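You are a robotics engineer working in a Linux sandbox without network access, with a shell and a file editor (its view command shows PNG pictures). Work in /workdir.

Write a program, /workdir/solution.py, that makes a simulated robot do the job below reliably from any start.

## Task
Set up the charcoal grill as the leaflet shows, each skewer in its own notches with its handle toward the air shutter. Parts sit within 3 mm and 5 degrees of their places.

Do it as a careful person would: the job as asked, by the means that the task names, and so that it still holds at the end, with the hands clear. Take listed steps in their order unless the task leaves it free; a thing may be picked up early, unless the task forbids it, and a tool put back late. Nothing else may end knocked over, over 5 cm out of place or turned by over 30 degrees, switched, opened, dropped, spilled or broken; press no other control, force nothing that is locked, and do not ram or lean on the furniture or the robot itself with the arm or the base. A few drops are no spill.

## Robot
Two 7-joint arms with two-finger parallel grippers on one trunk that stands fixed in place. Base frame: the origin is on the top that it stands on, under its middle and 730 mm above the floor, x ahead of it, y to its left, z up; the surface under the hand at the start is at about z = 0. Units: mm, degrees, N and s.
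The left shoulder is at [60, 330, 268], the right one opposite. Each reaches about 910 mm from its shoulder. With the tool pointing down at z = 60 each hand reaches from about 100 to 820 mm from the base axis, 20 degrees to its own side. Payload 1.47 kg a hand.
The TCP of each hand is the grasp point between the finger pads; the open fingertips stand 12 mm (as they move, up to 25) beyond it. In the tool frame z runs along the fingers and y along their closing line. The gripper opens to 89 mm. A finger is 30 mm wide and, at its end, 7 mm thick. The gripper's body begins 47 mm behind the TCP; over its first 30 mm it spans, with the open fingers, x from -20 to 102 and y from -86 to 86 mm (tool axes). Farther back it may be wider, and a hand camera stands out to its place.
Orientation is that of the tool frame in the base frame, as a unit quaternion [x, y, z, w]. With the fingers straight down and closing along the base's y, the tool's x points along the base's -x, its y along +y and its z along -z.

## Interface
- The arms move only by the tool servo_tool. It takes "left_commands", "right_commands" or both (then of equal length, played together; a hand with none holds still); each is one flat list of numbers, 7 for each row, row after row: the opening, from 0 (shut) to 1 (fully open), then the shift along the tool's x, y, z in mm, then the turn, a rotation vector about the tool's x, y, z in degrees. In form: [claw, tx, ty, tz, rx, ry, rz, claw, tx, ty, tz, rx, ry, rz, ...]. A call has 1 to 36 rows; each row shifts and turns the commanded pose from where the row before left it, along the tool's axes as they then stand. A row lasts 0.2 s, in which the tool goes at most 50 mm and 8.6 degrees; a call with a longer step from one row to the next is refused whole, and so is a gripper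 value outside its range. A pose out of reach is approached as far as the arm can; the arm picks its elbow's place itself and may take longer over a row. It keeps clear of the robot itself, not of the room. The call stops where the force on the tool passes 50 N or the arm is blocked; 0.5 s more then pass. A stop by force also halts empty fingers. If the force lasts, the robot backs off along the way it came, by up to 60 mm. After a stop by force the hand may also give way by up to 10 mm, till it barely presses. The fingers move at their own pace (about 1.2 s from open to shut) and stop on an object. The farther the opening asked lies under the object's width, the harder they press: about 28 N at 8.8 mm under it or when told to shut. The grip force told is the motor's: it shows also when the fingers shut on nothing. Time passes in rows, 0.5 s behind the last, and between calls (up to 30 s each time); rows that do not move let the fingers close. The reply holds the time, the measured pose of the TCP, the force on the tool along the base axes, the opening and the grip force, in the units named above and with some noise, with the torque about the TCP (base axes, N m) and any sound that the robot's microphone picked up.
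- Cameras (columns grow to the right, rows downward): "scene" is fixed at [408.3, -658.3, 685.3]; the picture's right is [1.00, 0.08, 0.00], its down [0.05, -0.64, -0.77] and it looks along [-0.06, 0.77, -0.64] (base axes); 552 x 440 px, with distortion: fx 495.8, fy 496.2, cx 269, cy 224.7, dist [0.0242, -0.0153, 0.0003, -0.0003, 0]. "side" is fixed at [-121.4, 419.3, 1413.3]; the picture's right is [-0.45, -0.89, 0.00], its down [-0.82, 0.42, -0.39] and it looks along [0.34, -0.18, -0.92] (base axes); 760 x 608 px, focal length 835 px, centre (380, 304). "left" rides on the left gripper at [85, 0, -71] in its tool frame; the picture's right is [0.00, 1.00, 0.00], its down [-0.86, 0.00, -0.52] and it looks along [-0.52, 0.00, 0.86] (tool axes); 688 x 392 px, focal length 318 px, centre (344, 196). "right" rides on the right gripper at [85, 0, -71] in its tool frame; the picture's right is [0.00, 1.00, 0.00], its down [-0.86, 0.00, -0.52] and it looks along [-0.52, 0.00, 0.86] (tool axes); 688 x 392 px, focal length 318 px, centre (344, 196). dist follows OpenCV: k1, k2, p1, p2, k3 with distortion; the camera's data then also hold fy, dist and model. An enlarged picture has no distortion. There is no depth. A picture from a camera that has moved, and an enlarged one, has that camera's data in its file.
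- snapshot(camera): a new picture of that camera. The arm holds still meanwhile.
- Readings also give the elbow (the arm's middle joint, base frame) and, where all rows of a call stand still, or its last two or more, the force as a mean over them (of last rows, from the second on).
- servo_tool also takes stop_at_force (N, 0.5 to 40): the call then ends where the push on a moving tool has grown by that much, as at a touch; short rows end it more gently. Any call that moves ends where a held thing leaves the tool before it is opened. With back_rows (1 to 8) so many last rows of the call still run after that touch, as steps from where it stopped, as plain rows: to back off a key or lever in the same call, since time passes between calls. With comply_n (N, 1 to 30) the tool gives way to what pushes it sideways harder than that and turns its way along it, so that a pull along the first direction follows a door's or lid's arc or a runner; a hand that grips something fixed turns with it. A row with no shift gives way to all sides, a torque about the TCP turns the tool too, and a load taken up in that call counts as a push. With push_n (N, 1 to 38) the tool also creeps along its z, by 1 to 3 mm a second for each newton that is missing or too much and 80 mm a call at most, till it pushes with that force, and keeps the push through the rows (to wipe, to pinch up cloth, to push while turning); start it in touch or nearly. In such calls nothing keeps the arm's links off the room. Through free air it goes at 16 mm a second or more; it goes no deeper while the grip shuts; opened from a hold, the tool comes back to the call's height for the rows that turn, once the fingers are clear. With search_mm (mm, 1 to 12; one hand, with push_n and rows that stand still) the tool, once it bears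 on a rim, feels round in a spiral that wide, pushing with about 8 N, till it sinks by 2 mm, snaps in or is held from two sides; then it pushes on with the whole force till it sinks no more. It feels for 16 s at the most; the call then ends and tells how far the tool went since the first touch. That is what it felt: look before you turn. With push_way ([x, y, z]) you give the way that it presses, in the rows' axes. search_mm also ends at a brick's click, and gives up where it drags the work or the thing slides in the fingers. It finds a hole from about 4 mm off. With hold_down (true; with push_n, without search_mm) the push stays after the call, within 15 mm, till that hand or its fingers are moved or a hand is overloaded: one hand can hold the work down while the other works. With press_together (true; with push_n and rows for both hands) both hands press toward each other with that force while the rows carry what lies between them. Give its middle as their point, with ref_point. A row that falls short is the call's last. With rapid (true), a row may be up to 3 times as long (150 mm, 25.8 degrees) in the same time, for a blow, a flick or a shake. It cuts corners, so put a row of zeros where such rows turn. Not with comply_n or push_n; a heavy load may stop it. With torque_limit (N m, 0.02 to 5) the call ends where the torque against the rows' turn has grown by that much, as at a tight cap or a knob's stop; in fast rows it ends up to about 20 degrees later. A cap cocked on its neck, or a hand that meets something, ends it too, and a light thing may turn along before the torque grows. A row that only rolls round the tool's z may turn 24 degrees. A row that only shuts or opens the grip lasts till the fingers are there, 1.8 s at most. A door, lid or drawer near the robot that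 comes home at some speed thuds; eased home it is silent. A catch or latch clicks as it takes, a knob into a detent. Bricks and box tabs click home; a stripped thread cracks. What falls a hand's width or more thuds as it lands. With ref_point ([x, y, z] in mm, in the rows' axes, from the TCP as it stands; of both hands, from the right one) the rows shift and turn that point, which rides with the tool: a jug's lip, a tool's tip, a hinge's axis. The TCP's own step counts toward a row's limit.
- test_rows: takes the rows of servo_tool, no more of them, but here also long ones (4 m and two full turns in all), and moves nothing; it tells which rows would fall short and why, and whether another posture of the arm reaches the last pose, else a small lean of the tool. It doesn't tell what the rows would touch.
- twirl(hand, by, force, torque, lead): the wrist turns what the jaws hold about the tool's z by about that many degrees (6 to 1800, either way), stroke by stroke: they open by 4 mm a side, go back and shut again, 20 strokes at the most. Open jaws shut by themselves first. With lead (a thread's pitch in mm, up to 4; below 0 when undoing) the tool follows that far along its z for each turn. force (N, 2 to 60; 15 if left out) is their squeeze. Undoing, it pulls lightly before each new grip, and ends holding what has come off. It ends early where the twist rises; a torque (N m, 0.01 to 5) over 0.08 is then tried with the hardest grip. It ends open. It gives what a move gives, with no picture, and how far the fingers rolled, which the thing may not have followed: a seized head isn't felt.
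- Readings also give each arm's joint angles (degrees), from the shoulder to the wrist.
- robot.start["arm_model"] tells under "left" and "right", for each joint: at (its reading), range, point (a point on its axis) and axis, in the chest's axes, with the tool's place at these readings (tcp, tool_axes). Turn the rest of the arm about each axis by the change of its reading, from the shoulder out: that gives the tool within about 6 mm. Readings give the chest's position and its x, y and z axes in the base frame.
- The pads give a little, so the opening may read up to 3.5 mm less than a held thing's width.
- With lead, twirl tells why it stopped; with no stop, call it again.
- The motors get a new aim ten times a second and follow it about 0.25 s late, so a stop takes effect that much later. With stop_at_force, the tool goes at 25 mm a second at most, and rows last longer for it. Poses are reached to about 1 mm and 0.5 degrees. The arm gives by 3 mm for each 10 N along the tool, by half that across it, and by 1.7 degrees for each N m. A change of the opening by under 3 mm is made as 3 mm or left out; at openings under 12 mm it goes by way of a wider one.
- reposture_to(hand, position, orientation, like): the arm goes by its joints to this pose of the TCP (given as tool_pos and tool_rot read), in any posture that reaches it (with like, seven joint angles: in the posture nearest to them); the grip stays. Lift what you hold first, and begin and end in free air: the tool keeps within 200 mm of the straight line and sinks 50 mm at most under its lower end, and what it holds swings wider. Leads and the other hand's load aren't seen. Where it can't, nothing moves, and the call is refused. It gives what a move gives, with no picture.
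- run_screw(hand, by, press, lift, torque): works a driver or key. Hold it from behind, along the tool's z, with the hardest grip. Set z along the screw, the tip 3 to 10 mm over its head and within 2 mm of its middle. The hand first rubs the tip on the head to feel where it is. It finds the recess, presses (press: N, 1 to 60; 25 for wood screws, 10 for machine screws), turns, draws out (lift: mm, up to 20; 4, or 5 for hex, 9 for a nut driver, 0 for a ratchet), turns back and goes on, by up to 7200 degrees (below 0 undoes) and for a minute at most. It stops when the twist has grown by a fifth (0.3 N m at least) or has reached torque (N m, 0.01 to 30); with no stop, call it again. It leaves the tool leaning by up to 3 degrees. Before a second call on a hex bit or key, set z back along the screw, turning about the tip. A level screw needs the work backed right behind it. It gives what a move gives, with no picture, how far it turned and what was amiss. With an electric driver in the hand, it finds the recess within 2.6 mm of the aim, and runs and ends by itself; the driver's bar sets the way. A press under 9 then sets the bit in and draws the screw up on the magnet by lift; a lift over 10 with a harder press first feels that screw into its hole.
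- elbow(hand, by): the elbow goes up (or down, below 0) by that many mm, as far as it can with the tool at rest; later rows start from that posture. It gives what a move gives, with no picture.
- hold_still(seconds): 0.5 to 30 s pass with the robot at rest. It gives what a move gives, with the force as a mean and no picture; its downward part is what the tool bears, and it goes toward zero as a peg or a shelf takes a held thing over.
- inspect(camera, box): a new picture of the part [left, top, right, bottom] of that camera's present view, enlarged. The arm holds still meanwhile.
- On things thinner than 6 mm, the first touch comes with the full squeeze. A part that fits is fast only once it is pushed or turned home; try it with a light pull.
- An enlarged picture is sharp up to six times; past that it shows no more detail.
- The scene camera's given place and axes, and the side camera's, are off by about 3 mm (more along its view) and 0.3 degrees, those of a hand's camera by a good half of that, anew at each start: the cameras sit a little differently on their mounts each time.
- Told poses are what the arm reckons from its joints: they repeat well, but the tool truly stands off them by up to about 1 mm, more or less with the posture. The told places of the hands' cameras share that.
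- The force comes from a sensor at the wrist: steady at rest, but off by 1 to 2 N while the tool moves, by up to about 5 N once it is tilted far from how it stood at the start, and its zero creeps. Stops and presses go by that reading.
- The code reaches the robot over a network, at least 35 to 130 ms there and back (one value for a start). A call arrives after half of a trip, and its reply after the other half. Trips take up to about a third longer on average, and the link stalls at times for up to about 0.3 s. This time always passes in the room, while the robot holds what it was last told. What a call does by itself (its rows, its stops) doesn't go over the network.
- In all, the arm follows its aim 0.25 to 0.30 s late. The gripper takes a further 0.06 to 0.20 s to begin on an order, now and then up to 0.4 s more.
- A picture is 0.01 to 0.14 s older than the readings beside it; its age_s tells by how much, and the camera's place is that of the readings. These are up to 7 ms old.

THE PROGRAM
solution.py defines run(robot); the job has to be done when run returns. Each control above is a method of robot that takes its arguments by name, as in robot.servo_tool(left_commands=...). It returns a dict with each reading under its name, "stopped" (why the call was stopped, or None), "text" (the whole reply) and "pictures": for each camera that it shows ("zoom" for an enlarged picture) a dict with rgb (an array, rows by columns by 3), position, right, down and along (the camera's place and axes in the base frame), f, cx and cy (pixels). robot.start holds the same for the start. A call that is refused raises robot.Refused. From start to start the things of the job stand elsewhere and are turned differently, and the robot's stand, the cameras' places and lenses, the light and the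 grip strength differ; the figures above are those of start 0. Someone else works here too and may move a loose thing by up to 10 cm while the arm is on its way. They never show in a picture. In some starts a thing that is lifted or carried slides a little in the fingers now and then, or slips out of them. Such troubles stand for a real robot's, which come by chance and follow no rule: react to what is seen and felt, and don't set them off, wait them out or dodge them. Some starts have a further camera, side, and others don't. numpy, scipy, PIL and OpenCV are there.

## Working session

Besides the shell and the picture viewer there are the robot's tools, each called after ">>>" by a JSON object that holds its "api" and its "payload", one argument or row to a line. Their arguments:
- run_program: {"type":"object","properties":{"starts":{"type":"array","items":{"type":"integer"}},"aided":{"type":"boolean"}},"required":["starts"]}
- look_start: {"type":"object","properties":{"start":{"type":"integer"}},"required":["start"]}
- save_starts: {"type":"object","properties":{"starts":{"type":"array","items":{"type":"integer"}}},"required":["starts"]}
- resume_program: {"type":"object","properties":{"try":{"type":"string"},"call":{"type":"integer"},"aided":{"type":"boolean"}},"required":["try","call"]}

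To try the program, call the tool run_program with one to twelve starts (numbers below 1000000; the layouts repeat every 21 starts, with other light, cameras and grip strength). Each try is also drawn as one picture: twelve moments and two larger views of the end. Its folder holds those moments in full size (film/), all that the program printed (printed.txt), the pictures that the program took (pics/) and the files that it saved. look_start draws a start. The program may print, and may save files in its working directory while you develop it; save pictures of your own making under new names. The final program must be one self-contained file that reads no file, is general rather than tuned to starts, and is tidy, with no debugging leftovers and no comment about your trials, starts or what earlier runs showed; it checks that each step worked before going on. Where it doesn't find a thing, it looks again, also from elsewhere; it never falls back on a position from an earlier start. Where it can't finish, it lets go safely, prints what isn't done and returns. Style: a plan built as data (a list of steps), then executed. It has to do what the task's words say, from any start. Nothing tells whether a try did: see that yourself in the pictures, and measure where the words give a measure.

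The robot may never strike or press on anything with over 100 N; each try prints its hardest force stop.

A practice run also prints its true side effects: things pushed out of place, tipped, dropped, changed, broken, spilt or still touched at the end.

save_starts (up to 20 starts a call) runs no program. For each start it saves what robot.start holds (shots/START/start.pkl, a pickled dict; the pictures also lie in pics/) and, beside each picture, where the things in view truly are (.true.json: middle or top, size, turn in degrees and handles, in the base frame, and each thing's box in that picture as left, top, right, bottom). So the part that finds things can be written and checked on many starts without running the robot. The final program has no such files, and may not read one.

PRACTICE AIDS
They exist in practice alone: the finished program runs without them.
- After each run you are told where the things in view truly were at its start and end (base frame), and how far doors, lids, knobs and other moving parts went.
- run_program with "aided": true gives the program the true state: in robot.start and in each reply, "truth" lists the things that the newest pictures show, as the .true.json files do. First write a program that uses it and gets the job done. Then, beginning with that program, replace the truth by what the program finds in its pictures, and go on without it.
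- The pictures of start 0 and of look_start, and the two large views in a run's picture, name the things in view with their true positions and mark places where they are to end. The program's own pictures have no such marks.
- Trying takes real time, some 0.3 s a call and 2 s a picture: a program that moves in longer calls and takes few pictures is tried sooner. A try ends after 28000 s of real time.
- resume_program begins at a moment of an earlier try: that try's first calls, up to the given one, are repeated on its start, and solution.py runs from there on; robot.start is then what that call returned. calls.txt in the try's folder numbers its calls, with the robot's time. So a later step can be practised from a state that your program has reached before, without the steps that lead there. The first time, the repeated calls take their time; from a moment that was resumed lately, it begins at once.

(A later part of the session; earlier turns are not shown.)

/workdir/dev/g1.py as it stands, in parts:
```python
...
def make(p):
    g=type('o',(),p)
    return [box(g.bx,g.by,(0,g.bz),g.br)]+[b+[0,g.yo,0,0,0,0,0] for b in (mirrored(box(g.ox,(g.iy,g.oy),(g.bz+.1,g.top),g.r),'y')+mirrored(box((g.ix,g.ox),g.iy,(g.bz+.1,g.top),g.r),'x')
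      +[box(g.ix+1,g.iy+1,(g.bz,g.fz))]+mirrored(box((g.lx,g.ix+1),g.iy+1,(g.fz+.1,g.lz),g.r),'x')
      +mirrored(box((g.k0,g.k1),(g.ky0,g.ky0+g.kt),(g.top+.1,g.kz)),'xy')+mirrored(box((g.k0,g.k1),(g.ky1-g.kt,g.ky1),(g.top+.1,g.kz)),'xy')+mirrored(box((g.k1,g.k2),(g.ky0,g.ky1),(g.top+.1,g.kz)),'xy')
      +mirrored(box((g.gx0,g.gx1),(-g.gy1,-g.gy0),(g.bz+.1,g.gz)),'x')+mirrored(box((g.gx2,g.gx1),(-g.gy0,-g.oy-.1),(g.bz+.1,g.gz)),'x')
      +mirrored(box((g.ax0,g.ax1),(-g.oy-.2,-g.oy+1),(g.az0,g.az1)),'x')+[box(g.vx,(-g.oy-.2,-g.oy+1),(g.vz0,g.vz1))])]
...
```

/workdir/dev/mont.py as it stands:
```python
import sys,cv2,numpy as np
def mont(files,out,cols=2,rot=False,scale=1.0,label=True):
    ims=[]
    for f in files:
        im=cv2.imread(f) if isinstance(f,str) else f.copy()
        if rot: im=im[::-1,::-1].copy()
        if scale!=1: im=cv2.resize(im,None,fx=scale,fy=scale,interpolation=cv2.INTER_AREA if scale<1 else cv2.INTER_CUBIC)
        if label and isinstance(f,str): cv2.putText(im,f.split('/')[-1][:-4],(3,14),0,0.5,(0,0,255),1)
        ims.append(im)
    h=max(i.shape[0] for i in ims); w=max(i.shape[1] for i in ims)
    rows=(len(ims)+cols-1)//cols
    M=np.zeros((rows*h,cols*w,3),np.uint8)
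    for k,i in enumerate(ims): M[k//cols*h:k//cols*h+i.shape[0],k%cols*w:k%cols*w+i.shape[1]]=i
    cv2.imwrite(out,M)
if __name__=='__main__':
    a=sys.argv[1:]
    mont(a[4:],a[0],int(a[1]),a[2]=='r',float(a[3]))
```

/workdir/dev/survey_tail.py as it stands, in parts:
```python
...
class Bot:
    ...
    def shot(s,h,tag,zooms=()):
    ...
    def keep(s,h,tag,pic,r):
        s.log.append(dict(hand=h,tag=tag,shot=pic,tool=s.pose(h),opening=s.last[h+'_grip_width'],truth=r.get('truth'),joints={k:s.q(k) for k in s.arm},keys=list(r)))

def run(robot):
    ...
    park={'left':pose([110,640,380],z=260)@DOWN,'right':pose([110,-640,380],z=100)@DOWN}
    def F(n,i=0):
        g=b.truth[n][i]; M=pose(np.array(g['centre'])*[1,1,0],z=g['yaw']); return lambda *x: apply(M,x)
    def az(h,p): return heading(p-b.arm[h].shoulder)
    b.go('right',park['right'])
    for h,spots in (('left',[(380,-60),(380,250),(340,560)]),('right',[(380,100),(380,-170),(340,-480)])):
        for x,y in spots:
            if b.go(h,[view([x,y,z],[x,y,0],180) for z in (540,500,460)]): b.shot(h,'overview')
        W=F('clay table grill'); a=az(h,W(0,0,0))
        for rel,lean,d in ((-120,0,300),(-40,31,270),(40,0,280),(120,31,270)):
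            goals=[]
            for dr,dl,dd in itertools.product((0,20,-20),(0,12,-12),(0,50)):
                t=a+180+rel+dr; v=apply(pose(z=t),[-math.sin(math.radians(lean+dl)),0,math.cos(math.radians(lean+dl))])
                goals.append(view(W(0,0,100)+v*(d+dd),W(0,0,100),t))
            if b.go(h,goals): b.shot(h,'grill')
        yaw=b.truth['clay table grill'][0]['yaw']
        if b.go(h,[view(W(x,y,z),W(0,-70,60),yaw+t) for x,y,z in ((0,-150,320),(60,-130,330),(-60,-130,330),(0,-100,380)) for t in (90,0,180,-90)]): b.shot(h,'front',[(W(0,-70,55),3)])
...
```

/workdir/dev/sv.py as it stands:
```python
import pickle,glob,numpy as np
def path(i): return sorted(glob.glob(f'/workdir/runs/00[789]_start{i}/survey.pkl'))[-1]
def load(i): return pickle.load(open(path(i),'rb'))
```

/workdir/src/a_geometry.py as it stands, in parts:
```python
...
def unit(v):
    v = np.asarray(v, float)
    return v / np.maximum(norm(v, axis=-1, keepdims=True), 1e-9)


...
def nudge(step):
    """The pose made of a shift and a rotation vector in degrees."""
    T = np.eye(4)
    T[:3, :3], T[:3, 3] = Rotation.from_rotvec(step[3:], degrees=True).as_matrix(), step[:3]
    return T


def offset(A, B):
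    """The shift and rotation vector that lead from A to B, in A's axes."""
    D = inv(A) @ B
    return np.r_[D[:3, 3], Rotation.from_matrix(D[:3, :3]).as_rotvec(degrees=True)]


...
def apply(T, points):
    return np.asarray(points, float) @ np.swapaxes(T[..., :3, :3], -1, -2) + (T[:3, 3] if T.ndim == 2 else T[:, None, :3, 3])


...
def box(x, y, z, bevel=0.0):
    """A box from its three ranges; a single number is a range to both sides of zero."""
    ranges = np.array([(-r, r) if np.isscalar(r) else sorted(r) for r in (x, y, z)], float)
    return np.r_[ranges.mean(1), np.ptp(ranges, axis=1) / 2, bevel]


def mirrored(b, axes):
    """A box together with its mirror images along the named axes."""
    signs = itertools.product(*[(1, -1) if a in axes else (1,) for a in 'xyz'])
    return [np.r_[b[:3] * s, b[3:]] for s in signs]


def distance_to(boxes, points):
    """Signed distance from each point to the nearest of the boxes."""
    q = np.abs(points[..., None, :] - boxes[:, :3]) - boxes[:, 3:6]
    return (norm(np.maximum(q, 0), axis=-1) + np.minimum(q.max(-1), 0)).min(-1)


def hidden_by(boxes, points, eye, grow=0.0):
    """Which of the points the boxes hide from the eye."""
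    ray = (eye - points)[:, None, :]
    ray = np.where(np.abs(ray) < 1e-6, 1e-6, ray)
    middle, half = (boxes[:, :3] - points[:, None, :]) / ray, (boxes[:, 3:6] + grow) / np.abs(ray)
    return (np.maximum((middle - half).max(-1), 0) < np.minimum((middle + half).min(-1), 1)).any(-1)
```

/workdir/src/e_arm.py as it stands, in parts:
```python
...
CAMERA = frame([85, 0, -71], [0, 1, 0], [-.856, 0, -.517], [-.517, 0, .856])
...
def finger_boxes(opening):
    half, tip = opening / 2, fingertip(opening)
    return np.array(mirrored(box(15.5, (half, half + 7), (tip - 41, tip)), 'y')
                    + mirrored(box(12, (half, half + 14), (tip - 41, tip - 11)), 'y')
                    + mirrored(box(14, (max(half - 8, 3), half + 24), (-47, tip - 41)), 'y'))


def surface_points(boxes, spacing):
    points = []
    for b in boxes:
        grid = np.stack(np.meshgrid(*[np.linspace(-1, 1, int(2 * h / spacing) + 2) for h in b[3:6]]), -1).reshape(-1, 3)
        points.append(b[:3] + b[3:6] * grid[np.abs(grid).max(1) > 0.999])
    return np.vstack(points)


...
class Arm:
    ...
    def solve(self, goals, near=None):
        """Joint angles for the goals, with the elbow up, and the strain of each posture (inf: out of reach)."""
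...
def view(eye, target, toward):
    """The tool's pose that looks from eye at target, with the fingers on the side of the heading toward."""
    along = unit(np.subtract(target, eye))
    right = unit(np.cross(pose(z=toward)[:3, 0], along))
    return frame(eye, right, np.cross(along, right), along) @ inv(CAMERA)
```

```bash
cd /workdir; cat > src/b_shapes.py <<'E'


# ---------------------------------------------------------------- shapes

# Brightness, red over green and green over blue, as logarithms relative to the table: mean and spread.
COLOURS = {
    'clay': ((0.2, 0.16, 0.25), (0.7, 0.06, 0.09)),
    'umber': ((-0.9, 0.17, 0.15), (0.6, 0.09, 0.12)),
    'wood': ((-0.1, 0.39, 0.43), (0.6, 0.08, 0.1)),
    'white': ((0.6, 0.06, 0.06), (0.3, 0.05, 0.06)),
    'steel': ((0.1, 0.07, 0.09), (0.8, 0.04, 0.05)),
    'iron': ((-1.4, 0.02, -0.01), (0.5, 0.1, 0.1)),
    'coal': ((-0.85, 0.04, -0.01), (0.35, 0.06, 0.06)),
    'rubber': ((-1.0, 0.06, 0.07), (0.5, 0.1, 0.1)),
    'bamboo': ((0.3, 0.15, 0.28), (0.5, 0.07, 0.12)),
    'chicken': ((-0.15, 0.52, 0.74), (0.5, 0.1, 0.14)),
    'leek': ((0.35, 0.0, 0.31), (0.5, 0.06, 0.1)),
    'pepper': ((-0.45, -0.52, 0.88), (0.6, 0.16, 0.3)),
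    'meat': ((-0.65, 0.54, 0.42), (0.4, 0.1, 0.12)),
}
PALETTE = np.array(list(COLOURS.values()), np.float32)
ROUND = 2.5     # an edge with a larger radius shows only as a silhouette


def likeness(colours, kind):
    """How well colours match the palette's entry, from 0 to 1."""
    return 1 / (1 + (((colours - PALETTE[kind, 0]) / PALETTE[kind, 1]) ** 2).sum(-1) / 4) ** 2


def edge(start, end, normals, radius):
    """Samples along an edge between two faces: centre of its rounding, direction, both normals, radius."""
    length = norm(end - start)
    count = max(1, int(length / 3)) if length > 2 else 0
    inset = radius * (normals[0] + normals[1]) / (1 + normals[0] @ normals[1])
    rows = np.tile(np.r_[start - inset, unit(end - start), normals[0], normals[1], radius], (count, 1))
    rows[:, :3] += (np.arange(count)[:, None] + 0.5) / max(count, 1) * (end - start)
    return rows


def prism(corners, y, radius=0.0):
    """The edges of a polygon in the x-z plane (corners anticlockwise) drawn out over the range y."""
    corners = np.array([(x, 0, z) for x, z in corners], float)
    ends = np.array([(0, y[0], 0), (0, y[1], 0)], float)
    sides = unit(np.roll(corners, -1, 0) - corners)
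    normals = np.cross((0, 1, 0), sides)
    rows = []
    for i, corner in enumerate(corners):
        if normals[i - 1] @ sides[i] < 0:
            rows.append(edge(corner + ends[0], corner + ends[1], (normals[i - 1], normals[i]), radius))
        for end, way in zip(ends, (-1, 1)):
            rows.append(edge(corner + end, corners[(i + 1) % len(corners)] + end, (normals[i], np.array([0, way, 0])), radius))
    return np.vstack(rows)


def box_edges(b):
    """The edges of a box; a well-rounded one is given by its outline from above."""
    (x0, y0, z0), (x1, y1, z1) = b[:3] - b[3:6], b[:3] + b[3:6]
    if b[6] < ROUND:
        return prism([(x0, z0), (x1, z0), (x1, z1), (x0, z1)], (y0, y1), b[6])
    turns, up = np.radians(np.arange(7.5, 360, 15)), np.array([0, 0, 1])
    out = np.c_[np.cos(turns), np.sin(turns), 0 * turns]
    return np.c_[b[:3] + np.sign(out) * (b[3:6] - b[6]), np.cross(up, out), unit(0.2 * out + up), unit(0.2 * out - up),
                 np.full(len(out), b[6])]


class Shape:
    """A rigid thing made of pieces: a colour, its boxes and, where those are too coarse, its true edges."""

    def __init__(self, *pieces, bulk=()):
        boxes, self.box_colours, edges, colours = [], [], [], []
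        for colour, solid, *outline in pieces:
            kind = list(COLOURS).index(colour)
            boxes += solid
            self.box_colours += [kind] * len(solid)
            edges += outline or [box_edges(b) for b in solid]
            colours += [kind] * (sum(map(len, edges)) - len(colours))
        self.boxes = np.array(boxes + list(bulk))
        self.cores = self.boxes - 0.43 * self.boxes[:, 6:] * [0, 0, 0, 1, 1, 1, 0]
        edges = np.vstack(edges)
        centres, n1, n2, reach = edges[:, :3], edges[:, 6:9], edges[:, 9:12], edges[:, 12:] + 0.6
        a, b, c = (distance_to(self.boxes, centres + reach * way) < 0 for way in (n1 - n2, n2 - n1, n1 + n2))
        real = (reach[:, 0] > ROUND + 0.6) | ~((a ^ b) & ~c | a & b)     # not where two boxes join flush
        self.edges, self.colours = edges[real], np.array(colours)[real]
        self.points = surface_points(self.cores, 12)

    def outline(self, eye):
        """Each edge sample as the eye sees it: its point, the way out of the body, and whether it shows."""
        centres, along, n1, n2, radius = np.split(self.edges, [3, 6, 9, 12], 1)
        sight = eye - centres
        f1, f2 = (sight * n1).sum(1) > 0, (sight * n2).sum(1) > 0
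        side = unit(np.cross(along, sight))
        side *= np.sign((side * (n1 + n2)).sum(1, keepdims=True))
        out = np.where((f1 ^ f2)[:, None], side, unit(n1 + n2))
        points = centres + radius * out
        shows = (f1 ^ f2) | f1 & (radius[:, 0] < ROUND)
        shows[shows] = ~hidden_by(self.cores, points[shows] + 0.1 * out[shows], eye)
        return points, side, shows
E
cat > src/d_vision.py <<'E'


# ---------------------------------------------------------------- pictures

class Picture:
    """A hand camera's picture, with the tool's pose and what of the gripper is in the way."""

    def __init__(self, shot, tool, opening, mount):
        rgb = shot['rgb'].astype(np.float32)
        self.tool, self.mount = tool, mount
        self.fingers = finger_boxes(opening) + [0, 0, 0, 2, 2, 2, 0]
        self.f, self.centre = shot['f'], np.array([shot['cx'], shot['cy']]) - 0.5
        self.size = np.array(rgb.shape[1::-1])
        tone = cv2.GaussianBlur(np.sqrt(255 * rgb), (0, 0), 0.7)
        self.tone = 2 * tone - tone.mean(-1, keepdims=True)
        logs = np.log(cv2.GaussianBlur(rgb, (0, 0), 0.7) + 4)
        self.colour = np.dstack([logs.mean(-1), logs[..., 0] - logs[..., 1], logs[..., 1] - logs[..., 2]])

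    def balance(self, table):
        """Makes the colours relative to the table's, whose brightness follows the camera's exposure."""
        self.colour -= table
        some = self.colour[::4, ::4].reshape(-1, 3)
        some = some[(np.abs(some) < [0.6, 0.035, 0.035]).all(1), 0]
        self.colour[..., 0] -= np.percentile(np.r_[some, np.zeros(500)], 60)

    @property
    def pose(self):
        return self.tool @ self.mount

    def pixels(self, points):
        """Where points of the base frame fall in the picture, and how far ahead of the camera they are."""
        local = apply(inv(self.pose), points)
        depth = np.maximum(local[..., 2], 1)
        return local[..., :2] / depth[..., None] * self.f + self.centre, depth

    def sees(self, points, screens):
        """Which of the points are in the picture and not hidden by the screens, each a pose and its boxes."""
        pixels, depth = self.pixels(points)
        seen = (depth > 25) & (pixels > 3).all(1) & (pixels < self.size - 4).all(1)
        for T, boxes in screens:
            back = inv(T)
            seen[seen] = ~hidden_by(boxes, apply(back, points[seen]), apply(back, self.pose[:3, 3]))
        return seen


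def sample(image, pixels):
    pixels = pixels.astype(np.float32)
    return cv2.remap(image, pixels[..., 0], pixels[..., 1], cv2.INTER_LINEAR, borderMode=cv2.BORDER_REPLICATE)


class Traces:
    """What a picture shows across each visible edge sample of a shape, up to reach mm to either side."""

    def __init__(self, picture, shape, T, screens, reach, most=2000):
        eye = picture.pose[:3, 3]
        points, sides, shows = shape.outline(apply(inv(T), eye))
        points, sides, along = apply(T, points), sides @ T[:3, :3].T, shape.edges[:, 3:6] @ T[:3, :3].T
        shows &= np.abs((unit(points - eye) * along).sum(1)) < 0.97
        shows[shows] = picture.sees(points[shows], screens)
        self.index = np.flatnonzero(shows)[::1 + shows.sum() // most]
        self.points, self.sides = points[self.index], sides[self.index]
        if len(self.index) == 0:
            return
        pixels = picture.pixels(self.points)[0]
        tangents = unit(picture.pixels(self.points + 0.1 * along[self.index])[0] - pixels)
        normals = tangents[:, ::-1] * [1, -1]
        gain = ((picture.pixels(self.points + 0.1 * self.sides)[0] - pixels) * normals).sum(1) * 10
        normals *= np.sign(gain)[:, None]
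        self.pixels, self.normals, self.step = pixels, normals, 0.5 / np.abs(gain)      # mm per half pixel
        self.half = int(reach / np.median(self.step)) + 4
        steps = np.arange(-self.half - 3, self.half + 4) / 2
        lines = pixels[:, None] + steps[:, None] * normals[:, None]
        tone = sum(sample(picture.tone, lines + shift * tangents[:, None]) for shift in (-1.5, 0, 1.5)) / 3
        slope = norm(tone[:, 4:] - tone[:, :-4], axis=-1)
        before, here, after = slope[:, :-2], slope[:, 1:-1], slope[:, 2:]
        inside = likeness(sample(picture.colour, lines[:, :-6]), shape.colours[self.index, None])
        strength = np.maximum(here - 3, 0) / (here + 10) * (0.3 + 0.7 * inside)
        self.peaks = np.where((here >= before) & (here > after), strength, 0)
        fine = (before - after) / (2 * np.minimum(before - 2 * here + after, -1e-6))
        self.offsets = (np.arange(-self.half, self.half + 1) + np.clip(fine, -0.5, 0.5)) * self.step[:, None]

    def rates(self, about):
        """How far each sample moves outward, in mm, for each mm and degree that the shape moves in the frame about."""
        sides = self.sides @ about[:3, :3]
        return np.c_[sides, np.radians(np.cross(apply(inv(about), self.points), sides))]

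    def support(self, shifts, tolerance):
        """For each column of shifts (mm), the sum of the edge strengths found that near to the samples."""
        ramp = np.arange(self.peaks.shape[1]) * (self.step / (tolerance + 3 * self.step))[:, None]
        field = np.maximum(np.maximum.accumulate(self.peaks + ramp, 1) - ramp,
                           np.maximum.accumulate((self.peaks - ramp)[:, ::-1], 1)[:, ::-1] + ramp)
        columns = np.clip(shifts / self.step[:, None] + (self.half + 0.5), 0, 2 * self.half).astype(int)
        return np.take_along_axis(field, columns, 1).sum(0)

    def nearest(self, tolerance):
        """For each sample, how far out the best edge near it lies, how strong that is, and its weight in a fit."""
        width = (tolerance + 2 * self.step)[:, None]
        votes = self.peaks / (1 + (self.offsets / width) ** 2) ** 2
        rows, best = np.arange(len(votes)), votes.argmax(1)
        return self.offsets[rows, best], votes[rows, best], votes[rows, best] / (1 + (4 * self.step) ** 2)


def fit(shape, T, pictures, spread, screens=(), about=None):
    """Moves a shape from T onto its edges in the pictures. spread holds the likely error in the frame about.

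    Returns the pose, the mean strength of its edges (0 to 1) and how many edge samples were in view."""
    about = pose(T[:3, 3]) if about is None else about
    spread, moved, random = np.array(spread, float), np.zeros(6), np.random.default_rng(0)
    size = np.median(norm(apply(inv(about) @ T, shape.edges[:, :3]), axis=1))
    doubt = max(spread[:3].max(), np.radians(spread[3:]).max() * size)

    def placed():
        return about @ nudge(moved) @ inv(about) @ T

    def traces(reach, most):
        found = [Traces(p, shape, placed(), [*screens, (p.tool, p.fingers)], reach, most) for p in pictures]
        return [t for t in found if len(t.index)]

    for scale in (1.0, 0.3) if doubt > 2.5 else (1.0,):
        found = traces(3 * doubt * scale, 60 + 400 // len(pictures))
        count, best = sum(len(t.index) for t in found), np.zeros(6)
        for share in (scale, scale / 2, scale / 4) if count else ():
            tries = best + np.vstack([np.zeros(6), random.normal(size=(700, 6)) * spread * share])
            score = sum(t.support(t.rates(about) @ tries.T, doubt * share) for t in found) / count
            best = tries[np.argmax(score - 0.003 * (((moved + tries) / spread) ** 2).sum(1))]
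        moved += best
    for tolerance in (1.0, 0.6, 0.4, 0.4):
        found = traces(2.0, 2000)
        if not found:
            return T, 0.0, 0
        rates = np.vstack([t.rates(about) for t in found])
        errors, votes, weights = np.hstack([t.nearest(tolerance) for t in found])
        normal = rates.T @ (weights[:, None] * rates) + np.diag(spread ** -2)
        moved += np.linalg.solve(normal, rates.T @ (weights * errors) - moved / spread ** 2)
    return placed(), votes.mean(), len(votes)
E
cat > dev/lib.py <<'E'
import sys,os; sys.path.insert(0,'/workdir/dev')
for _f in ('a_geometry','b_shapes','c_things','d_vision','d_search','e_arm'):
    _p=f'/workdir/src/{_f}.py'
    if os.path.exists(_p): exec(compile(open(_p).read(),_p,'exec'))
import sv,pickle,time
from mont import mont
np.set_printoptions(precision=2,suppress=True,linewidth=200)
def table_colour(pics):
    g=np.stack(np.meshgrid(np.arange(100,700,10),np.arange(-400,700,10),[0]),-1).reshape(-1,3).astype(float)
    return np.median(np.vstack([sample(p.colour,p.pixels(g[p.sees(g,[(p.tool,p.fingers)])])[0][None])[0] for p in pics]),0)
def pictures(d,mounts=None,tags=None):
    out=[]
    for h in ('left','right'):
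        ps=[]
        for e in d['log']:
            if e['hand']==h and (tags is None or e['tag'] in tags or e['tag']=='overview'):
                p=Picture(e['shot'],e['tool'],e['opening'],mounts[h] if mounts else CAMERA); p.tag=e['tag']; p.hand=h; p.rgb=e['shot']['rgb']; p.truth=e['truth'] or []; p.opening=e['opening']; ps.append(p)
        t=table_colour([p for p in ps if p.tag=='overview'])
        for p in ps: p.balance(t)
        out+=[p for p in ps if tags is None or p.tag in tags]
    return out
def overlay(p,items,zoom=1,screens=(),crop=None,fingers=True):
    im=(255*(p.rgb[:,:,::-1]/255.)**.7).astype(np.uint8)
    if zoom!=1: im=cv2.resize(im,None,fx=zoom,fy=zoom,interpolation=cv2.INTER_CUBIC)
    allp=[]
    for shape,T in items:
        t=Traces(p,shape,T,[*screens]+[(p.tool,p.fingers)]*fingers,2)
        if not len(t.index): continue
        e,v,w=t.nearest(.4); P=(t.pixels+.5)*zoom-.5; allp.append(P)
        for a,n,vv in zip(P,t.normals,v):
            tt=n[::-1]*[1,-1]*1.2*zoom**.5; cv2.line(im,tuple(((a-tt)*16).astype(int)),tuple(((a+tt)*16).astype(int)),(0,255,0) if vv>.2 else (0,0,255),1,cv2.LINE_AA,4)
    if crop and allp:
        c=(np.vstack(allp).min(0)+np.vstack(allp).max(0))/2; w,h=crop
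        x=int(np.clip(c[0]-w/2,0,max(0,im.shape[1]-w))); y=int(np.clip(c[1]-h/2,0,max(0,im.shape[0]-h))); im=im[y:y+h,x:x+w]
    return im
def geofit(make,par,free,groups,rounds,sig,fingers=True,prior=3.):
    """groups: [T, pictures, screens]; each group's pose is free within sig (base axes about its origin). Schur per group."""
    par0=dict(par); T0=[g[0].copy() for g in groups]; mv=[np.zeros(6) for g in groups]; sig=np.array(sig,float)
    for tol in rounds:
        S=make(par); D=[]
        for k in free:
            for h in (.01,-.01,.001,-.001):
                s=make({**par,k:par[k]+h})
                if s.edges.shape==S.edges.shape and np.abs(s.edges-S.edges).max()<.2: break
            else: s=S; print('stuck',k)
            D.append((s.edges-S.edges)/h)
        n=len(free); H=np.eye(n)/prior**2; b=-np.array([par[k]-par0[k] for k in free])/prior**2; keep=[]; Q=[]
        for gi,(T,pics,scr) in enumerate(groups):
            Hg=np.zeros((n+6,n+6)); bg=np.zeros(n+6); about=pose(T0[gi][:3,3]) if len(sig)==6 else T0[gi]
            for p in pics:
                t=Traces(p,S,T,[*scr]+[(p.tool,p.fingers)]*fingers,max(2,2*tol))
                if not len(t.index): continue
                e,v,w=t.nearest(tol); sl=t.sides@T[:3,:3]; E=S.edges[t.index]; Pl=apply(inv(T),t.points)
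                o=(unit(Pl-E[:,:3])*sl).sum(1)
                J=np.c_[np.array([(d[t.index,:3]*sl).sum(1)+d[t.index,12]*o for d in D]).reshape(n,len(e)).T,t.rates(about)]
                Hg+=J.T@(w[:,None]*J); bg+=J.T@(w*e); Q.append(v.mean())
            A=inv(Hg[n:,n:]+np.diag(sig[:6]**-2.)); r=bg[n:]-mv[gi]/sig[:6]**2; B=Hg[:n,n:]
            H+=Hg[:n,:n]-B@A@B.T; b+=bg[:n]-B@A@r; keep.append((A,B,r,about))
        x=np.linalg.solve(H,b) if n else np.zeros(0)
        for k,d in zip(free,x): par[k]+=d
        for gi,(A,B,r,about) in enumerate(keep):
            mv[gi]+=A@(r-B.T@x); groups[gi][0]=about@nudge(mv[gi])@inv(about)@T0[gi]
    if n: print(' '.join(f'{k}={par[k]:.2f}({s:.2f})' for k,s in zip(free,np.sqrt(np.diag(inv(H))))))
    print('quality',np.mean(Q).round(3),'moved mean',np.mean(mv,0),'sd',np.std(mv,0))
E
cat > /tmp/a.py <<'E'
import sys; sys.path.insert(0,'dev')
from lib import *
ims=[]
for i in (0,3):
    d=sv.load(i); es=[e for e in d['log'] if e['hand']=='left' and 'zoom' not in e['tag']]
    m=np.mean([e['shot']['rgb'].astype(float) for e in es],0)[230:,40:260,::-1]
    ims.append(cv2.resize((255*(m/255)**.55).astype(np.uint8),None,fx=4,fy=4,interpolation=cv2.INTER_CUBIC))
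mont(ims,'v/m.png',2)
E
python3 /tmp/a.py
```

```text
(no output)
```

View /workdir/v/m.png

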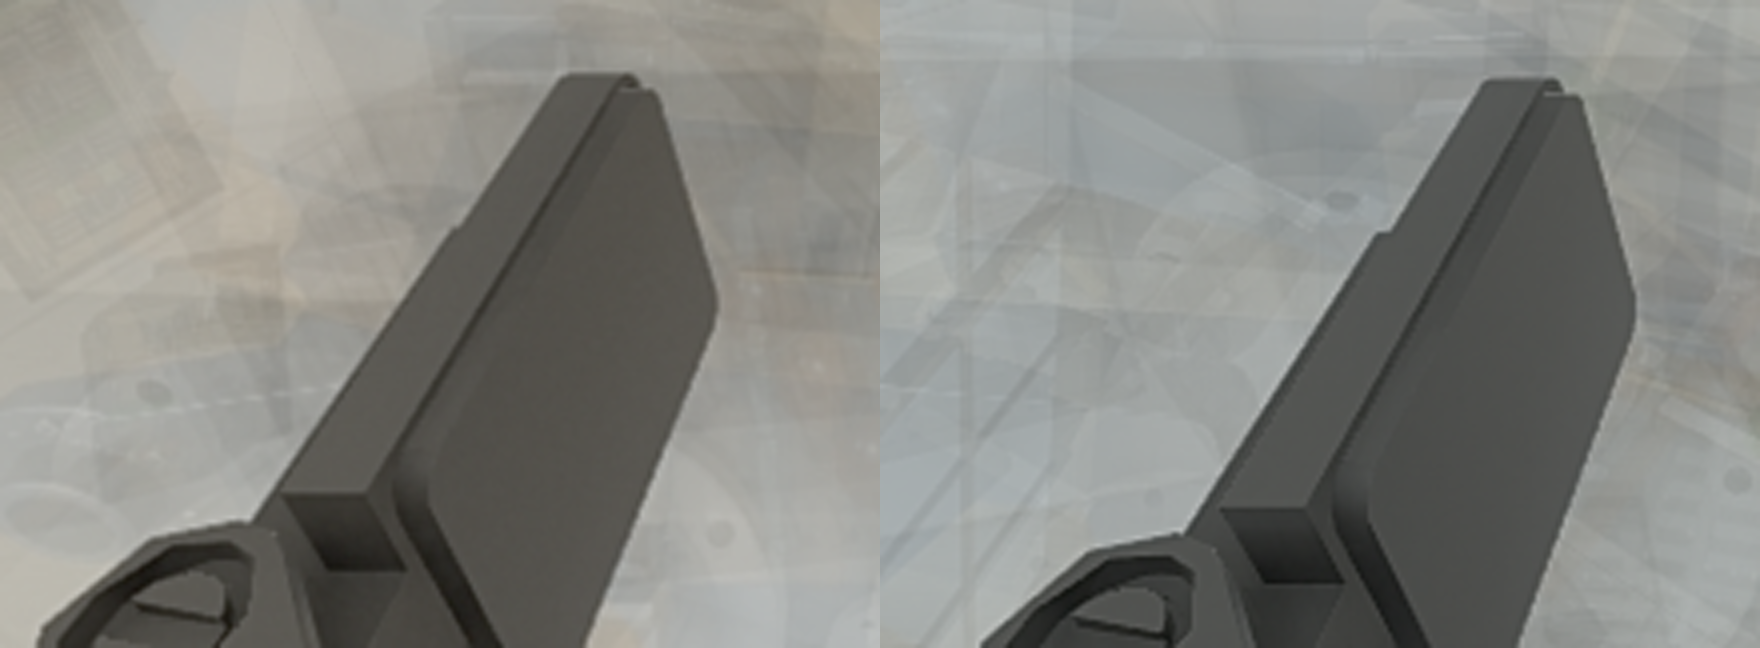

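```bash
cd /workdir; cat > /tmp/a.py <<'E'
from lib import *
def make(p):
    g=type('o',(),p); X,Y,Z=np.eye(3); rows=[]
    for s in (1,-1):
        P=lambda x,y,z:np.array([x,s*y,z])
        rows+=[edge(P(15.5,g.yo,3),P(15.5,g.yo,9),(X,s*Y),0),edge(P(15.5,46.5,g.zt),P(15.5,49.6,g.zt),(X,Z),0),
               edge(P(-12,g.yi,g.zp),P(12,g.yi,g.zp),(-s*Y,Z),0),edge(P(g.xf,g.yi,-24),P(g.xf,g.yi,6),(-s*Y,-X),0),
               edge(P(7,g.yr,-24),P(7,g.yr,-3),(X,s*Y),0)]
    return Shape(('rubber',[box(1,1,1)],np.vstack(rows)))
par=dict(yo=51.4,zt=12,yi=44.4,zp=11,xf=-14.5,yr=58)
groups=[]
for i in range(21):
    d=sv.load(i); ps=pictures(d,tags=('overview',))
    for h in ('left','right'):
        q=[p for p in ps if p.hand==h]
        for p in q: p.tool=inv(pose(CAMERA[:3,3])); p.fingers=np.array([box(1,1,1)])
        groups.append([q[0].tool.copy(),q,[]])
pickle.dump(groups[:0],open('/tmp/x','wb'))
S=make(par)
sp=(1.3,1.3,1.3,.15,.15,.15)
for g in groups:
    T,q,n=fit(S,g[0],g[1],sp,about=np.eye(4)); print(offset(g[0],T),round(q,2),n) if g is groups[0] or g is groups[1] else 0; g.append(T)
print(np.mean([offset(g[0],g[3]) for g in groups],0),np.std([offset(g[0],g[3]) for g in groups],0))
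mont([overlay(g[1][0],[(S,g[3])],2,fingers=False)[440:,200:1180] for g in groups[:8]],'v/m.png',2,scale=.9)
E
PYTHONPATH=dev OMP_NUM_THREADS=1 python3 /tmp/a.py
```

```text
Traceback (most recent call last):
  File "/tmp/a.py", line 1, in <module>
    from lib import *
  File "/workdir/dev/lib.py", line 4, in <module>
    if os.path.exists(_p): exec(compile(open(_p).read(),_p,'exec'))
                           ~~~~^^^^^^^^^^^^^^^^^^^^^^^^^^^^^^^^^^^^
  File "/workdir/src/a_geometry.py", line 4, in <module>
    import cv2
ModuleNotFoundError: No module named 'cv2'
```

View /workdir/v/m.png

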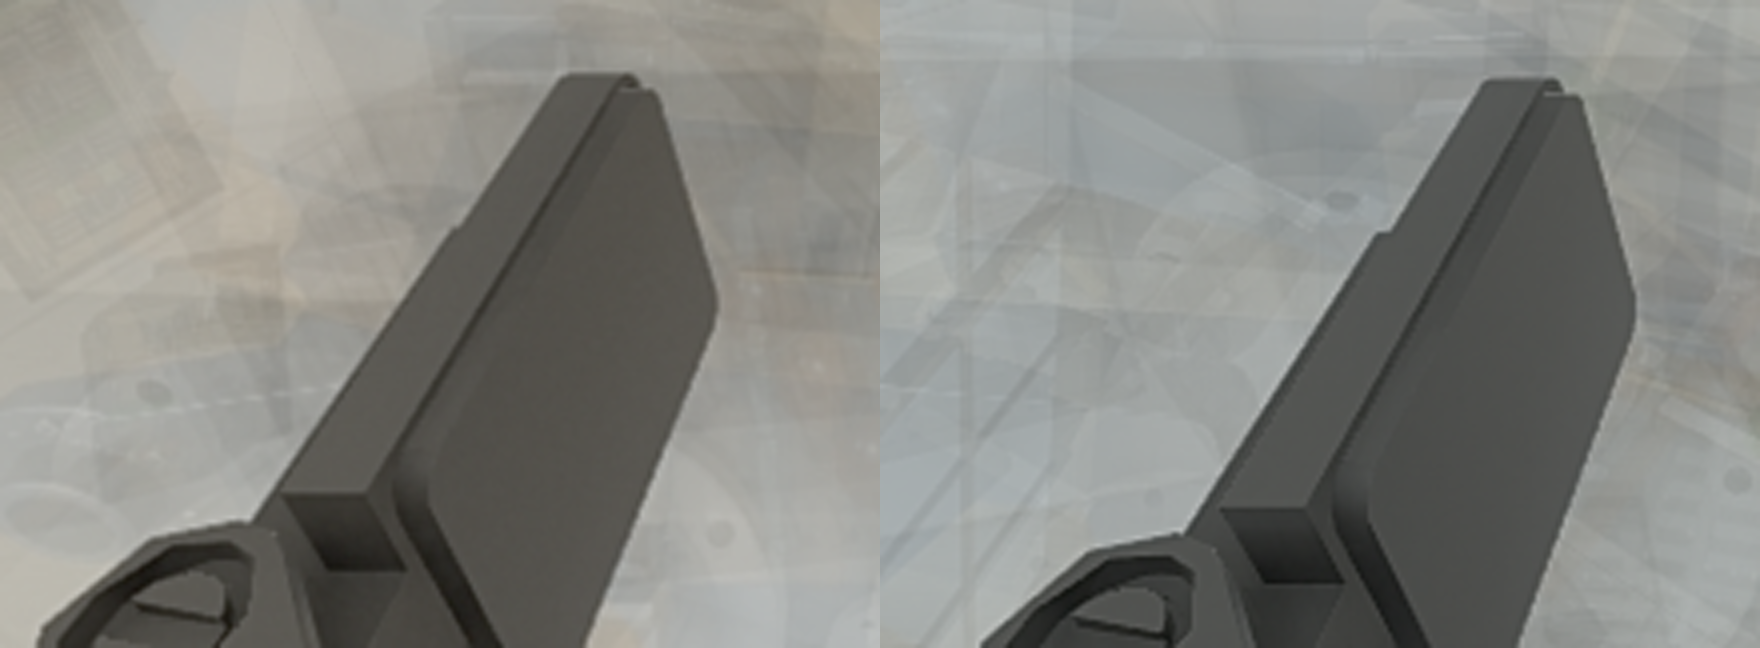

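```bash
cd /workdir; cat > dev/py <<'E'
#!/bin/sh
PYTHONPATH=/workdir/dev:$PYTHONPATH OMP_NUM_THREADS=1 OPENBLAS_NUM_THREADS=1 exec python3 "$@"
E
chmod +x dev/py
python3 - <<'E'
s=open('src/b_shapes.py').read()
s=s.replace("def edge(start, end, normals, radius):","def edge(start, end, normals, radius=0.0, spacing=3.0):").replace("int(length / 3)","int(length / spacing)")
open('src/b_shapes.py','w').write(s)
s=open('/tmp/a.py').read().replace("),0)","),0,1)")
open('/tmp/a.py','w').write(s)
E
dev/py /tmp/a.py
```

```text
[ 0.06 -3.18  0.84  0.07 -0.02  0.06] 0.56 480
[-0.14 -0.59 -2.33 -0.06 -0.08  0.07] 0.57 459
[ 0.61 -0.23 -1.08  0.   -0.02  0.01] [1.23 1.01 1.33 0.04 0.03 0.03]
```

View /workdir/v/m.png

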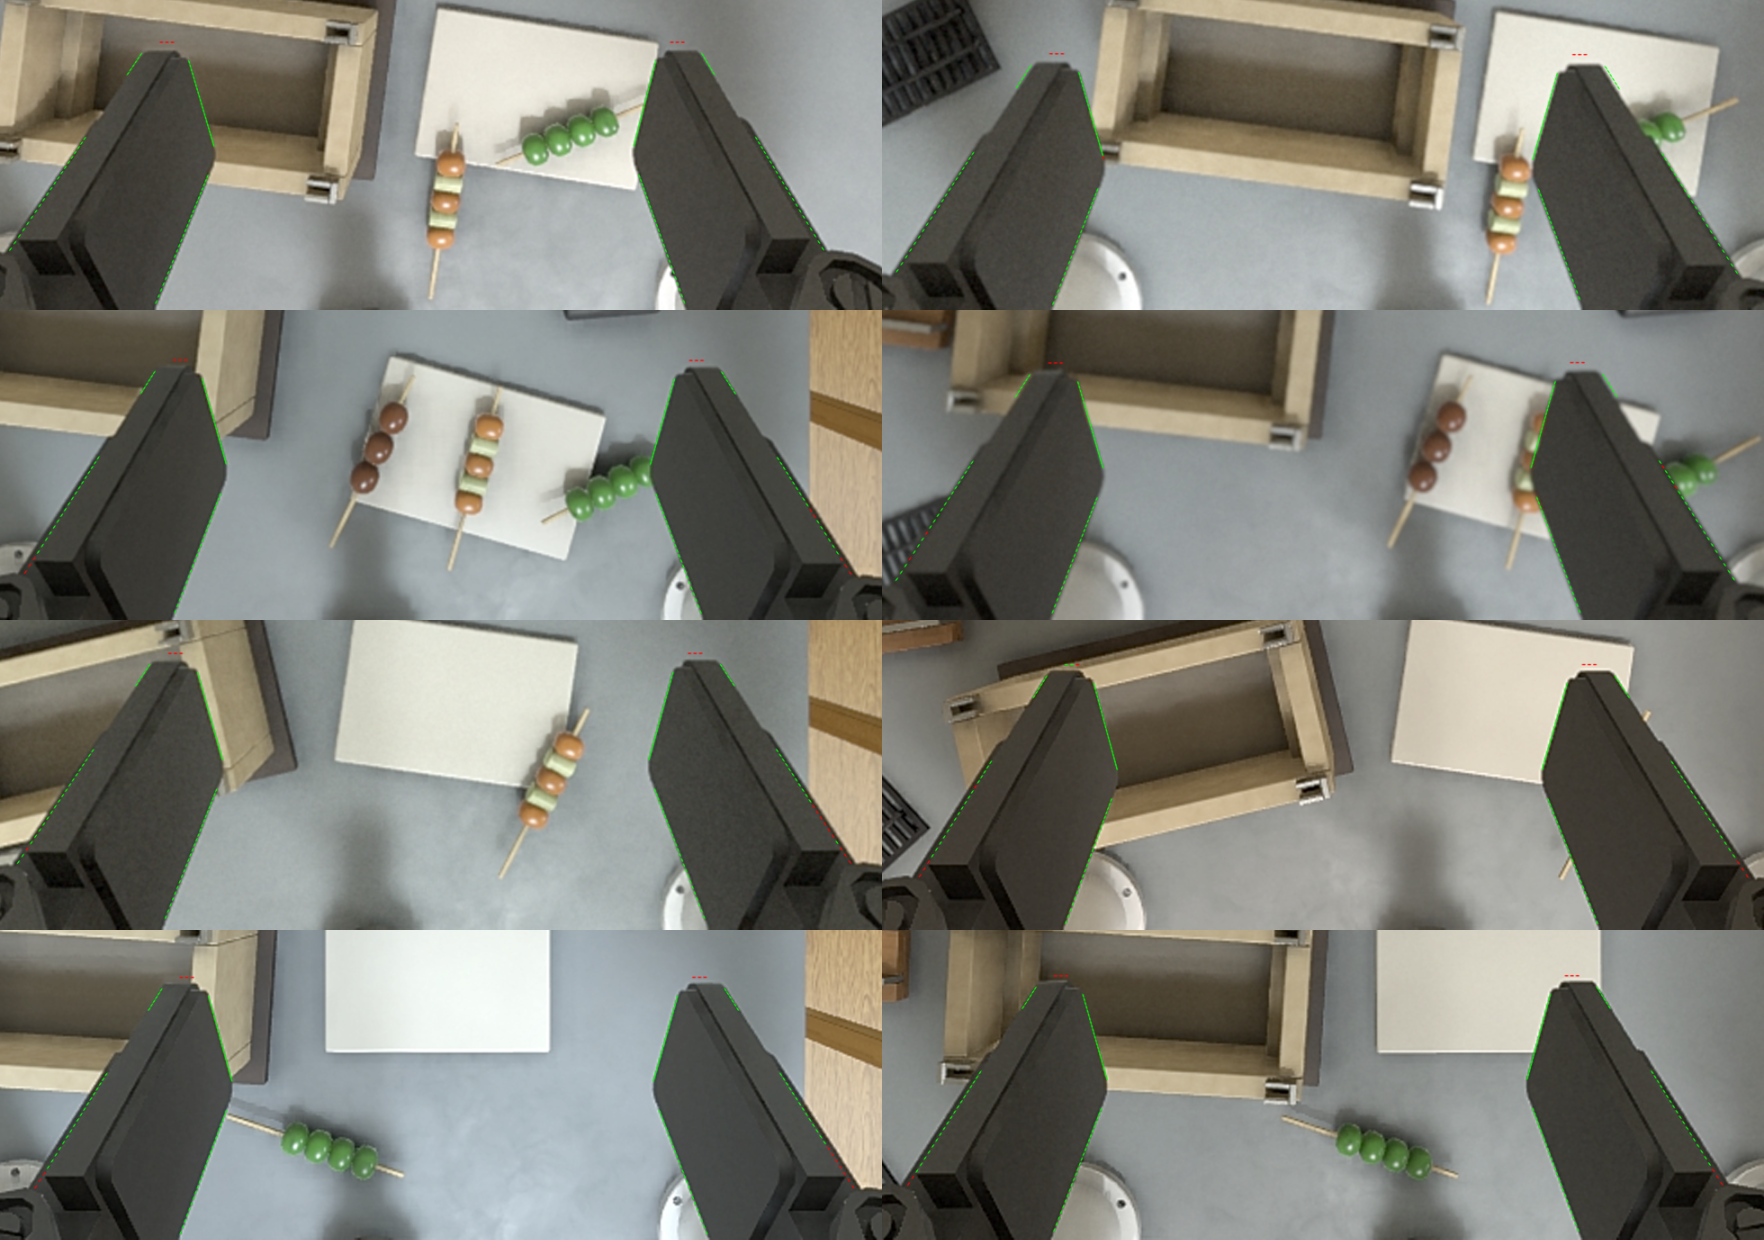

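```bash
cd /workdir; cat > dev/g_fing.py <<'E'
from lib import *
def make(p):
    g=type('o',(),p); X,Y,Z=np.eye(3); rows=[]
    for s in (1,-1):
        P=lambda x,y,z:np.array([x,s*y,z])
        rows+=[edge(P(15.5,g.yo,2),P(15.5,g.yo,8),(X,s*Y),0,1),edge(P(15.5,46.8,g.zt),P(15.5,49.9,g.zt),(X,Z),0,.5),
               edge(P(-11,g.yi,g.zp),P(11,g.yi,g.zp),(-s*Y,Z),0,1),edge(P(g.xf,g.yi,-22),P(g.xf,g.yi,6),(-s*Y,-X),0,1),
               edge(P(g.xr,g.yr,-19),P(g.xr,g.yr,-3),(X,s*Y),0,1)]
    return Shape(('rubber',[box(1,1,1)],np.vstack(rows)))
par=dict(yo=51.4,zt=10,yi=44.4,zp=10.5,xf=-14.5,yr=58,xr=7)
groups=[]; T0=inv(pose(CAMERA[:3,3])); ops=[]
for i in range(21):
    d=sv.load(i); ps=pictures(d,tags=('overview',))
    for h in ('left','right'):
        q=[p for p in ps if p.hand==h]; ops.append(q[0].opening)
        for p in q: p.tool=T0; p.fingers=np.zeros((0,7)); p.rgb=None
        groups.append([T0,q,[]])
sp=(1.3,1.3,1.3,.15,.15,.15)
for it in range(4):
    S=make(par); gs=[]
    for g in groups: gs.append([fit(S,T0,g[1],sp,about=np.eye(4))[0],g[1],[]])
    o=np.array([offset(T0,g[0]) for g in gs]); print('mean',o.mean(0),'sd',o.std(0))
    for g in gs: g[0]=pose(-o.mean(0)[:3])@g[0]
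    geofit(make,par,['yo','zt','zp','xf','yr'],gs,[1.5,1,.5,.4],(.02,.02,.02,.001,.001,.001),fingers=False)
S=make(par); mounts={}
for k,g in enumerate(groups):
    T,q,n=fit(S,T0,g[1],sp,about=np.eye(4)); mounts.setdefault(k//2,{})[('left','right')[k%2]]=inv(T)@T0@CAMERA
    if q<.5: print(k,q)
print(np.c_[ops,o][:12])
pickle.dump(mounts,open('dev/mounts.pkl','wb'))
E
dev/py dev/g_fing.py
```

```text
mean [ 0.41 -0.23 -0.73  0.01 -0.01  0.  ] sd [1.2  1.01 1.37 0.03 0.03 0.03]
yo=51.81(0.05) zt=9.45(0.06) zp=9.86(0.04) xf=-14.14(0.05) yr=59.06(0.03)
quality 0.598 moved mean [ 0.   -0.01 -0.    0.   -0.    0.  ] sd [0. 0. 0. 0. 0. 0.]
mean [ 0.02 -0.24 -0.02  0.   -0.    0.01] sd [1.21 1.   1.37 0.04 0.03 0.03]
yo=51.79(0.05) zt=9.44(0.06) zp=9.86(0.04) xf=-14.15(0.05) yr=59.09(0.03)
quality 0.606 moved mean [ 0.   -0.01 -0.    0.   -0.    0.  ] sd [0. 0. 0. 0. 0. 0.]
mean [ 0.01 -0.24 -0.01  0.   -0.    0.01] sd [1.21 1.   1.37 0.04 0.03 0.03]
yo=51.79(0.05) zt=9.44(0.06) zp=9.86(0.04) xf=-14.15(0.05) yr=59.09(0.03)
quality 0.606 moved mean [ 0.   -0.01 -0.    0.   -0.    0.  ] sd [0. 0. 0. 0. 0. 0.]
mean [ 0.01 -0.24 -0.01  0.   -0.    0.01] sd [1.21 1.   1.37 0.04 0.03 0.03]
yo=51.79(0.05) zt=9.44(0.06) zp=9.86(0.04) xf=-14.15(0.05) yr=59.09(0.03)
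quality 0.606 moved mean [ 0.   -0.01 -0.    0.   -0.    0.  ] sd [0. 0. 0. 0. 0. 0.]
[[88.8  -0.82 -3.19  1.96  0.07  0.02  0.06]
 [88.8  -1.15 -0.61 -1.18 -0.07 -0.04  0.09]
 [88.7  -0.82 -0.18  0.21 -0.03 -0.01  0.03]
 [88.7  -1.03 -0.85 -0.86  0.03 -0.03  0.  ]
 [88.8   2.07 -0.68  1.33  0.05  0.06 -0.02]
 [88.8   0.26  1.7   0.6  -0.05  0.01 -0.02]
 [88.8  -0.72  0.73  1.11 -0.    0.01 -0.02]
 [88.8  -0.73 -0.87  1.59  0.03  0.02  0.01]
 [89.   -0.02 -0.59 -0.7   0.04 -0.02 -0.01]
 [89.    1.06  0.16 -0.93  0.   -0.   -0.01]
 [89.   -0.66  0.45 -0.44 -0.01 -0.02 -0.01]
 [89.   -1.57  0.23 -2.55 -0.06 -0.07  0.04]]
```

```bash
cd /workdir; cat > dev/g_grill.py <<'E'
from lib import *
mounts=pickle.load(open('dev/mounts.pkl','rb'))
par=dict(bx=150,b0=-90,b1=82,bz=12,br=1.5,ox=135,oy=67.5,ix=117,iy=49.5,top=111,lx=103.5,lz=62,fz=31,r=1.5,k0=108,k1=126.5,k2=131,ky0=51,ky1=66,kt=4,kz=122.5,gx0=24,gx1=37,gx2=33,gy0=72,gy1=76,gz=61,ax0=58,ax1=118,az0=41,az1=91,vx=21,vz0=36,vz1=58,kr=1)
def make(p):
    g=type('o',(),p)
    def panel(x0,x1,z0,z1):
        c=np.array([(x0,-g.oy,z0),(x1,-g.oy,z0),(x1,-g.oy,z1),(x0,-g.oy,z1)]); X,Y,Z=np.eye(3)
        return np.vstack([edge(c[i]-.3*Y,c[(i+1)%4]-.3*Y,(-Y,n)) for i,n in enumerate((-Z,X,Z,-X))])
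    return Shape(('umber',[box(g.bx,(g.b0,g.b1),(0,g.bz),g.br)]),
      ('clay',mirrored(box(g.ox,(g.iy,g.oy),(g.bz,g.top),g.r),'y')+mirrored(box((g.ix,g.ox),g.iy+2,(g.bz,g.top),g.r),'x')+[box(g.ix+2,g.iy+2,(g.bz,g.fz))]+mirrored(box((g.lx,g.ix+2),g.iy+2,(g.fz,g.lz),g.r),'x')),
      ('steel',mirrored(box((g.k0,g.k1),(g.ky0,g.ky0+g.kt),(g.top,g.kz),g.kr),'xy')+mirrored(box((g.k0,g.k1),(g.ky1-g.kt,g.ky1),(g.top,g.kz),g.kr),'xy')+mirrored(box((g.k1,g.k2),(g.ky0,g.ky1),(g.top,g.kz),g.kr),'xy')
        +mirrored(box((g.gx0,g.gx1),(-g.gy1,-g.gy0),(g.bz,g.gz),g.kr),'x')+mirrored(box((g.gx2,g.gx1),(-g.gy0,-g.oy),(g.bz,g.gz),g.kr),'x')),
      ('white',[],np.vstack([panel(g.ax0,g.ax1,g.az0,g.az1),panel(-g.ax1,-g.ax0,g.az0,g.az1)])),('iron',[],panel(-g.vx,g.vx,g.vz0,g.vz1)))
if __name__=='__main__':
  S=make(par); print(len(S.edges)); groups=[]; tru=[]
  for i in range(0,21,2):
    if i==18: continue
    d=sv.load(i); ps=pictures(d,mounts[i],('grill','front','front_zoom')); t=d['truth']['clay table grill'][0]
    T=pose([*t['centre'][:2],0],z=t['yaw'])@pose([0,4,0])
    for h in ('left','right'):
        q=[p for p in ps if p.hand==h]
        if len(q)<3: continue
        F,qq,n=fit(S,T,q,(2,2,1,.1,.1,.6)); groups.append([F,q,[]]); tru.append(T)
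  geofit(make,par,[k for k in par if k not in('kr','r','br')],groups,[1.5,1.5,1,1,.7,.5,.4,.4],(1,1,1,.1,.1,.5))
  S=make(par)
  for g,T in zip(groups,tru): print(g[1][0].hand,offset(T,g[0]),g[0][:3,3]-T[:3,3])
  o=[]
  for g in groups:
    for p in g[1]:
        if 'zoom' in p.tag: continue
        F,q,n=fit(S,g[0],[p],(1,1,1,.3,.3,.5)); o.append(np.r_[offset(g[0]@pose([0,0,110]),F@pose([0,0,110])),q,n])
  print(np.mean(o,0),np.std(o,0))
  g=groups[3]; mont([overlay(p,[(S,g[0])],1.3) for p in g[1]],'v/m.png',2)
  pickle.dump(par,open('dev/grillpar.pkl','wb'))
E
time dev/py dev/g_grill.py
```

```text
2448
stuck bz
bx=149.93(0.12) b0=-89.90(0.04) b1=82.30(0.09) bz=12.60(0.23) ox=135.11(0.04) oy=67.58(0.02) ix=116.82(0.05) iy=49.40(0.02) top=110.46(0.19) lx=102.69(0.07) lz=64.18(0.28) fz=33.54(0.32) k0=108.18(0.09) k1=125.21(0.09) k2=131.73(0.09) ky0=50.95(0.05) ky1=66.20(0.05) kt=4.26(0.06) kz=120.76(0.21) gx0=23.75(0.10) gx1=37.11(0.12) gx2=32.41(0.19) gy0=72.58(0.16) gy1=76.35(0.10) gz=60.11(0.48) ax0=58.00(3.00) ax1=118.00(3.00) az0=41.00(3.00) az1=91.00(3.00) vx=21.00(3.00) vz0=36.00(3.00) vz1=58.00(3.00)
quality 0.401 moved mean [-0.01 -0.03  0.52 -0.01 -0.01 -0.  ] sd [0.06 0.07 0.08 0.04 0.04 0.01]
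left [0.5  0.   2.7  0.39 0.07 0.06] [-0.06 -0.5   2.7 ]
right [ 0.78  0.15  2.42  0.32 -0.04 -0.16] [ 0.06 -0.8   2.42]
left [ 0.66 -0.78  1.68 -0.08 -0.06  0.23] [-0.61 -0.82  1.68]
right [ 1.21  0.35  0.92  0.18 -0.04 -0.04] [ 0.61 -1.1   0.92]
left [ 0.56  1.42  3.1   0.44 -0.01 -0.35] [-0.06 -1.53  3.1 ]
right [-0.23 -0.23  1.89 -0.12  0.08 -0.43] [0.14 0.29 1.89]
left [-0.07 -0.01  2.31  0.28 -0.12 -0.34] [-0.01  0.07  2.31]
right [-0.28 -0.94  1.87 -0.02  0.05 -0.31] [-0.93  0.31  1.87]
left [-0.7   0.08  2.08  0.26  0.01 -0.17] [0.06 0.7  2.08]
right [-0.   -0.65  1.63  0.11 -0.04 -0.04] [-0.65 -0.01  1.63]
left [-0.35 -0.03  1.46  0.09  0.02  0.01] [0.07 0.34 1.46]
left [-0.17 -0.06  1.71 -0.01 -0.02  0.22] [0.17 0.05 1.71]
right [-0.21  1.04  1.17  0.02 -0.02  0.13] [ 0.17 -1.05  1.17]
left [-0.    0.43  1.61  0.09  0.01  0.11] [0.43 0.   1.61]
right [ 0.45  0.39  1.6  -0.08 -0.03  0.01] [ 0.39 -0.45  1.6 ]
left [-0.05  0.3   0.93 -0.14  0.06  0.53] [0.3  0.02 0.93]
right [ 0.56 -0.24  1.19  0.01 -0.02  0.44] [-0.29 -0.54  1.19]
left [-0.55  1.24  2.31  0.12  0.02  0.39] [-1.25 -0.53  2.31]
right [-0.63  0.94  1.62 -0.06  0.06  0.26] [-0.95 -0.61  1.62]
[  0.02  -0.02  -0.07  -0.02   0.02  -0.01   0.45 938.48] [  0.41   0.42   0.47   0.12   0.06   0.05   0.04 117.31]
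real	0m31.952s
user	0m31.228s
sys	0m0.577s
```

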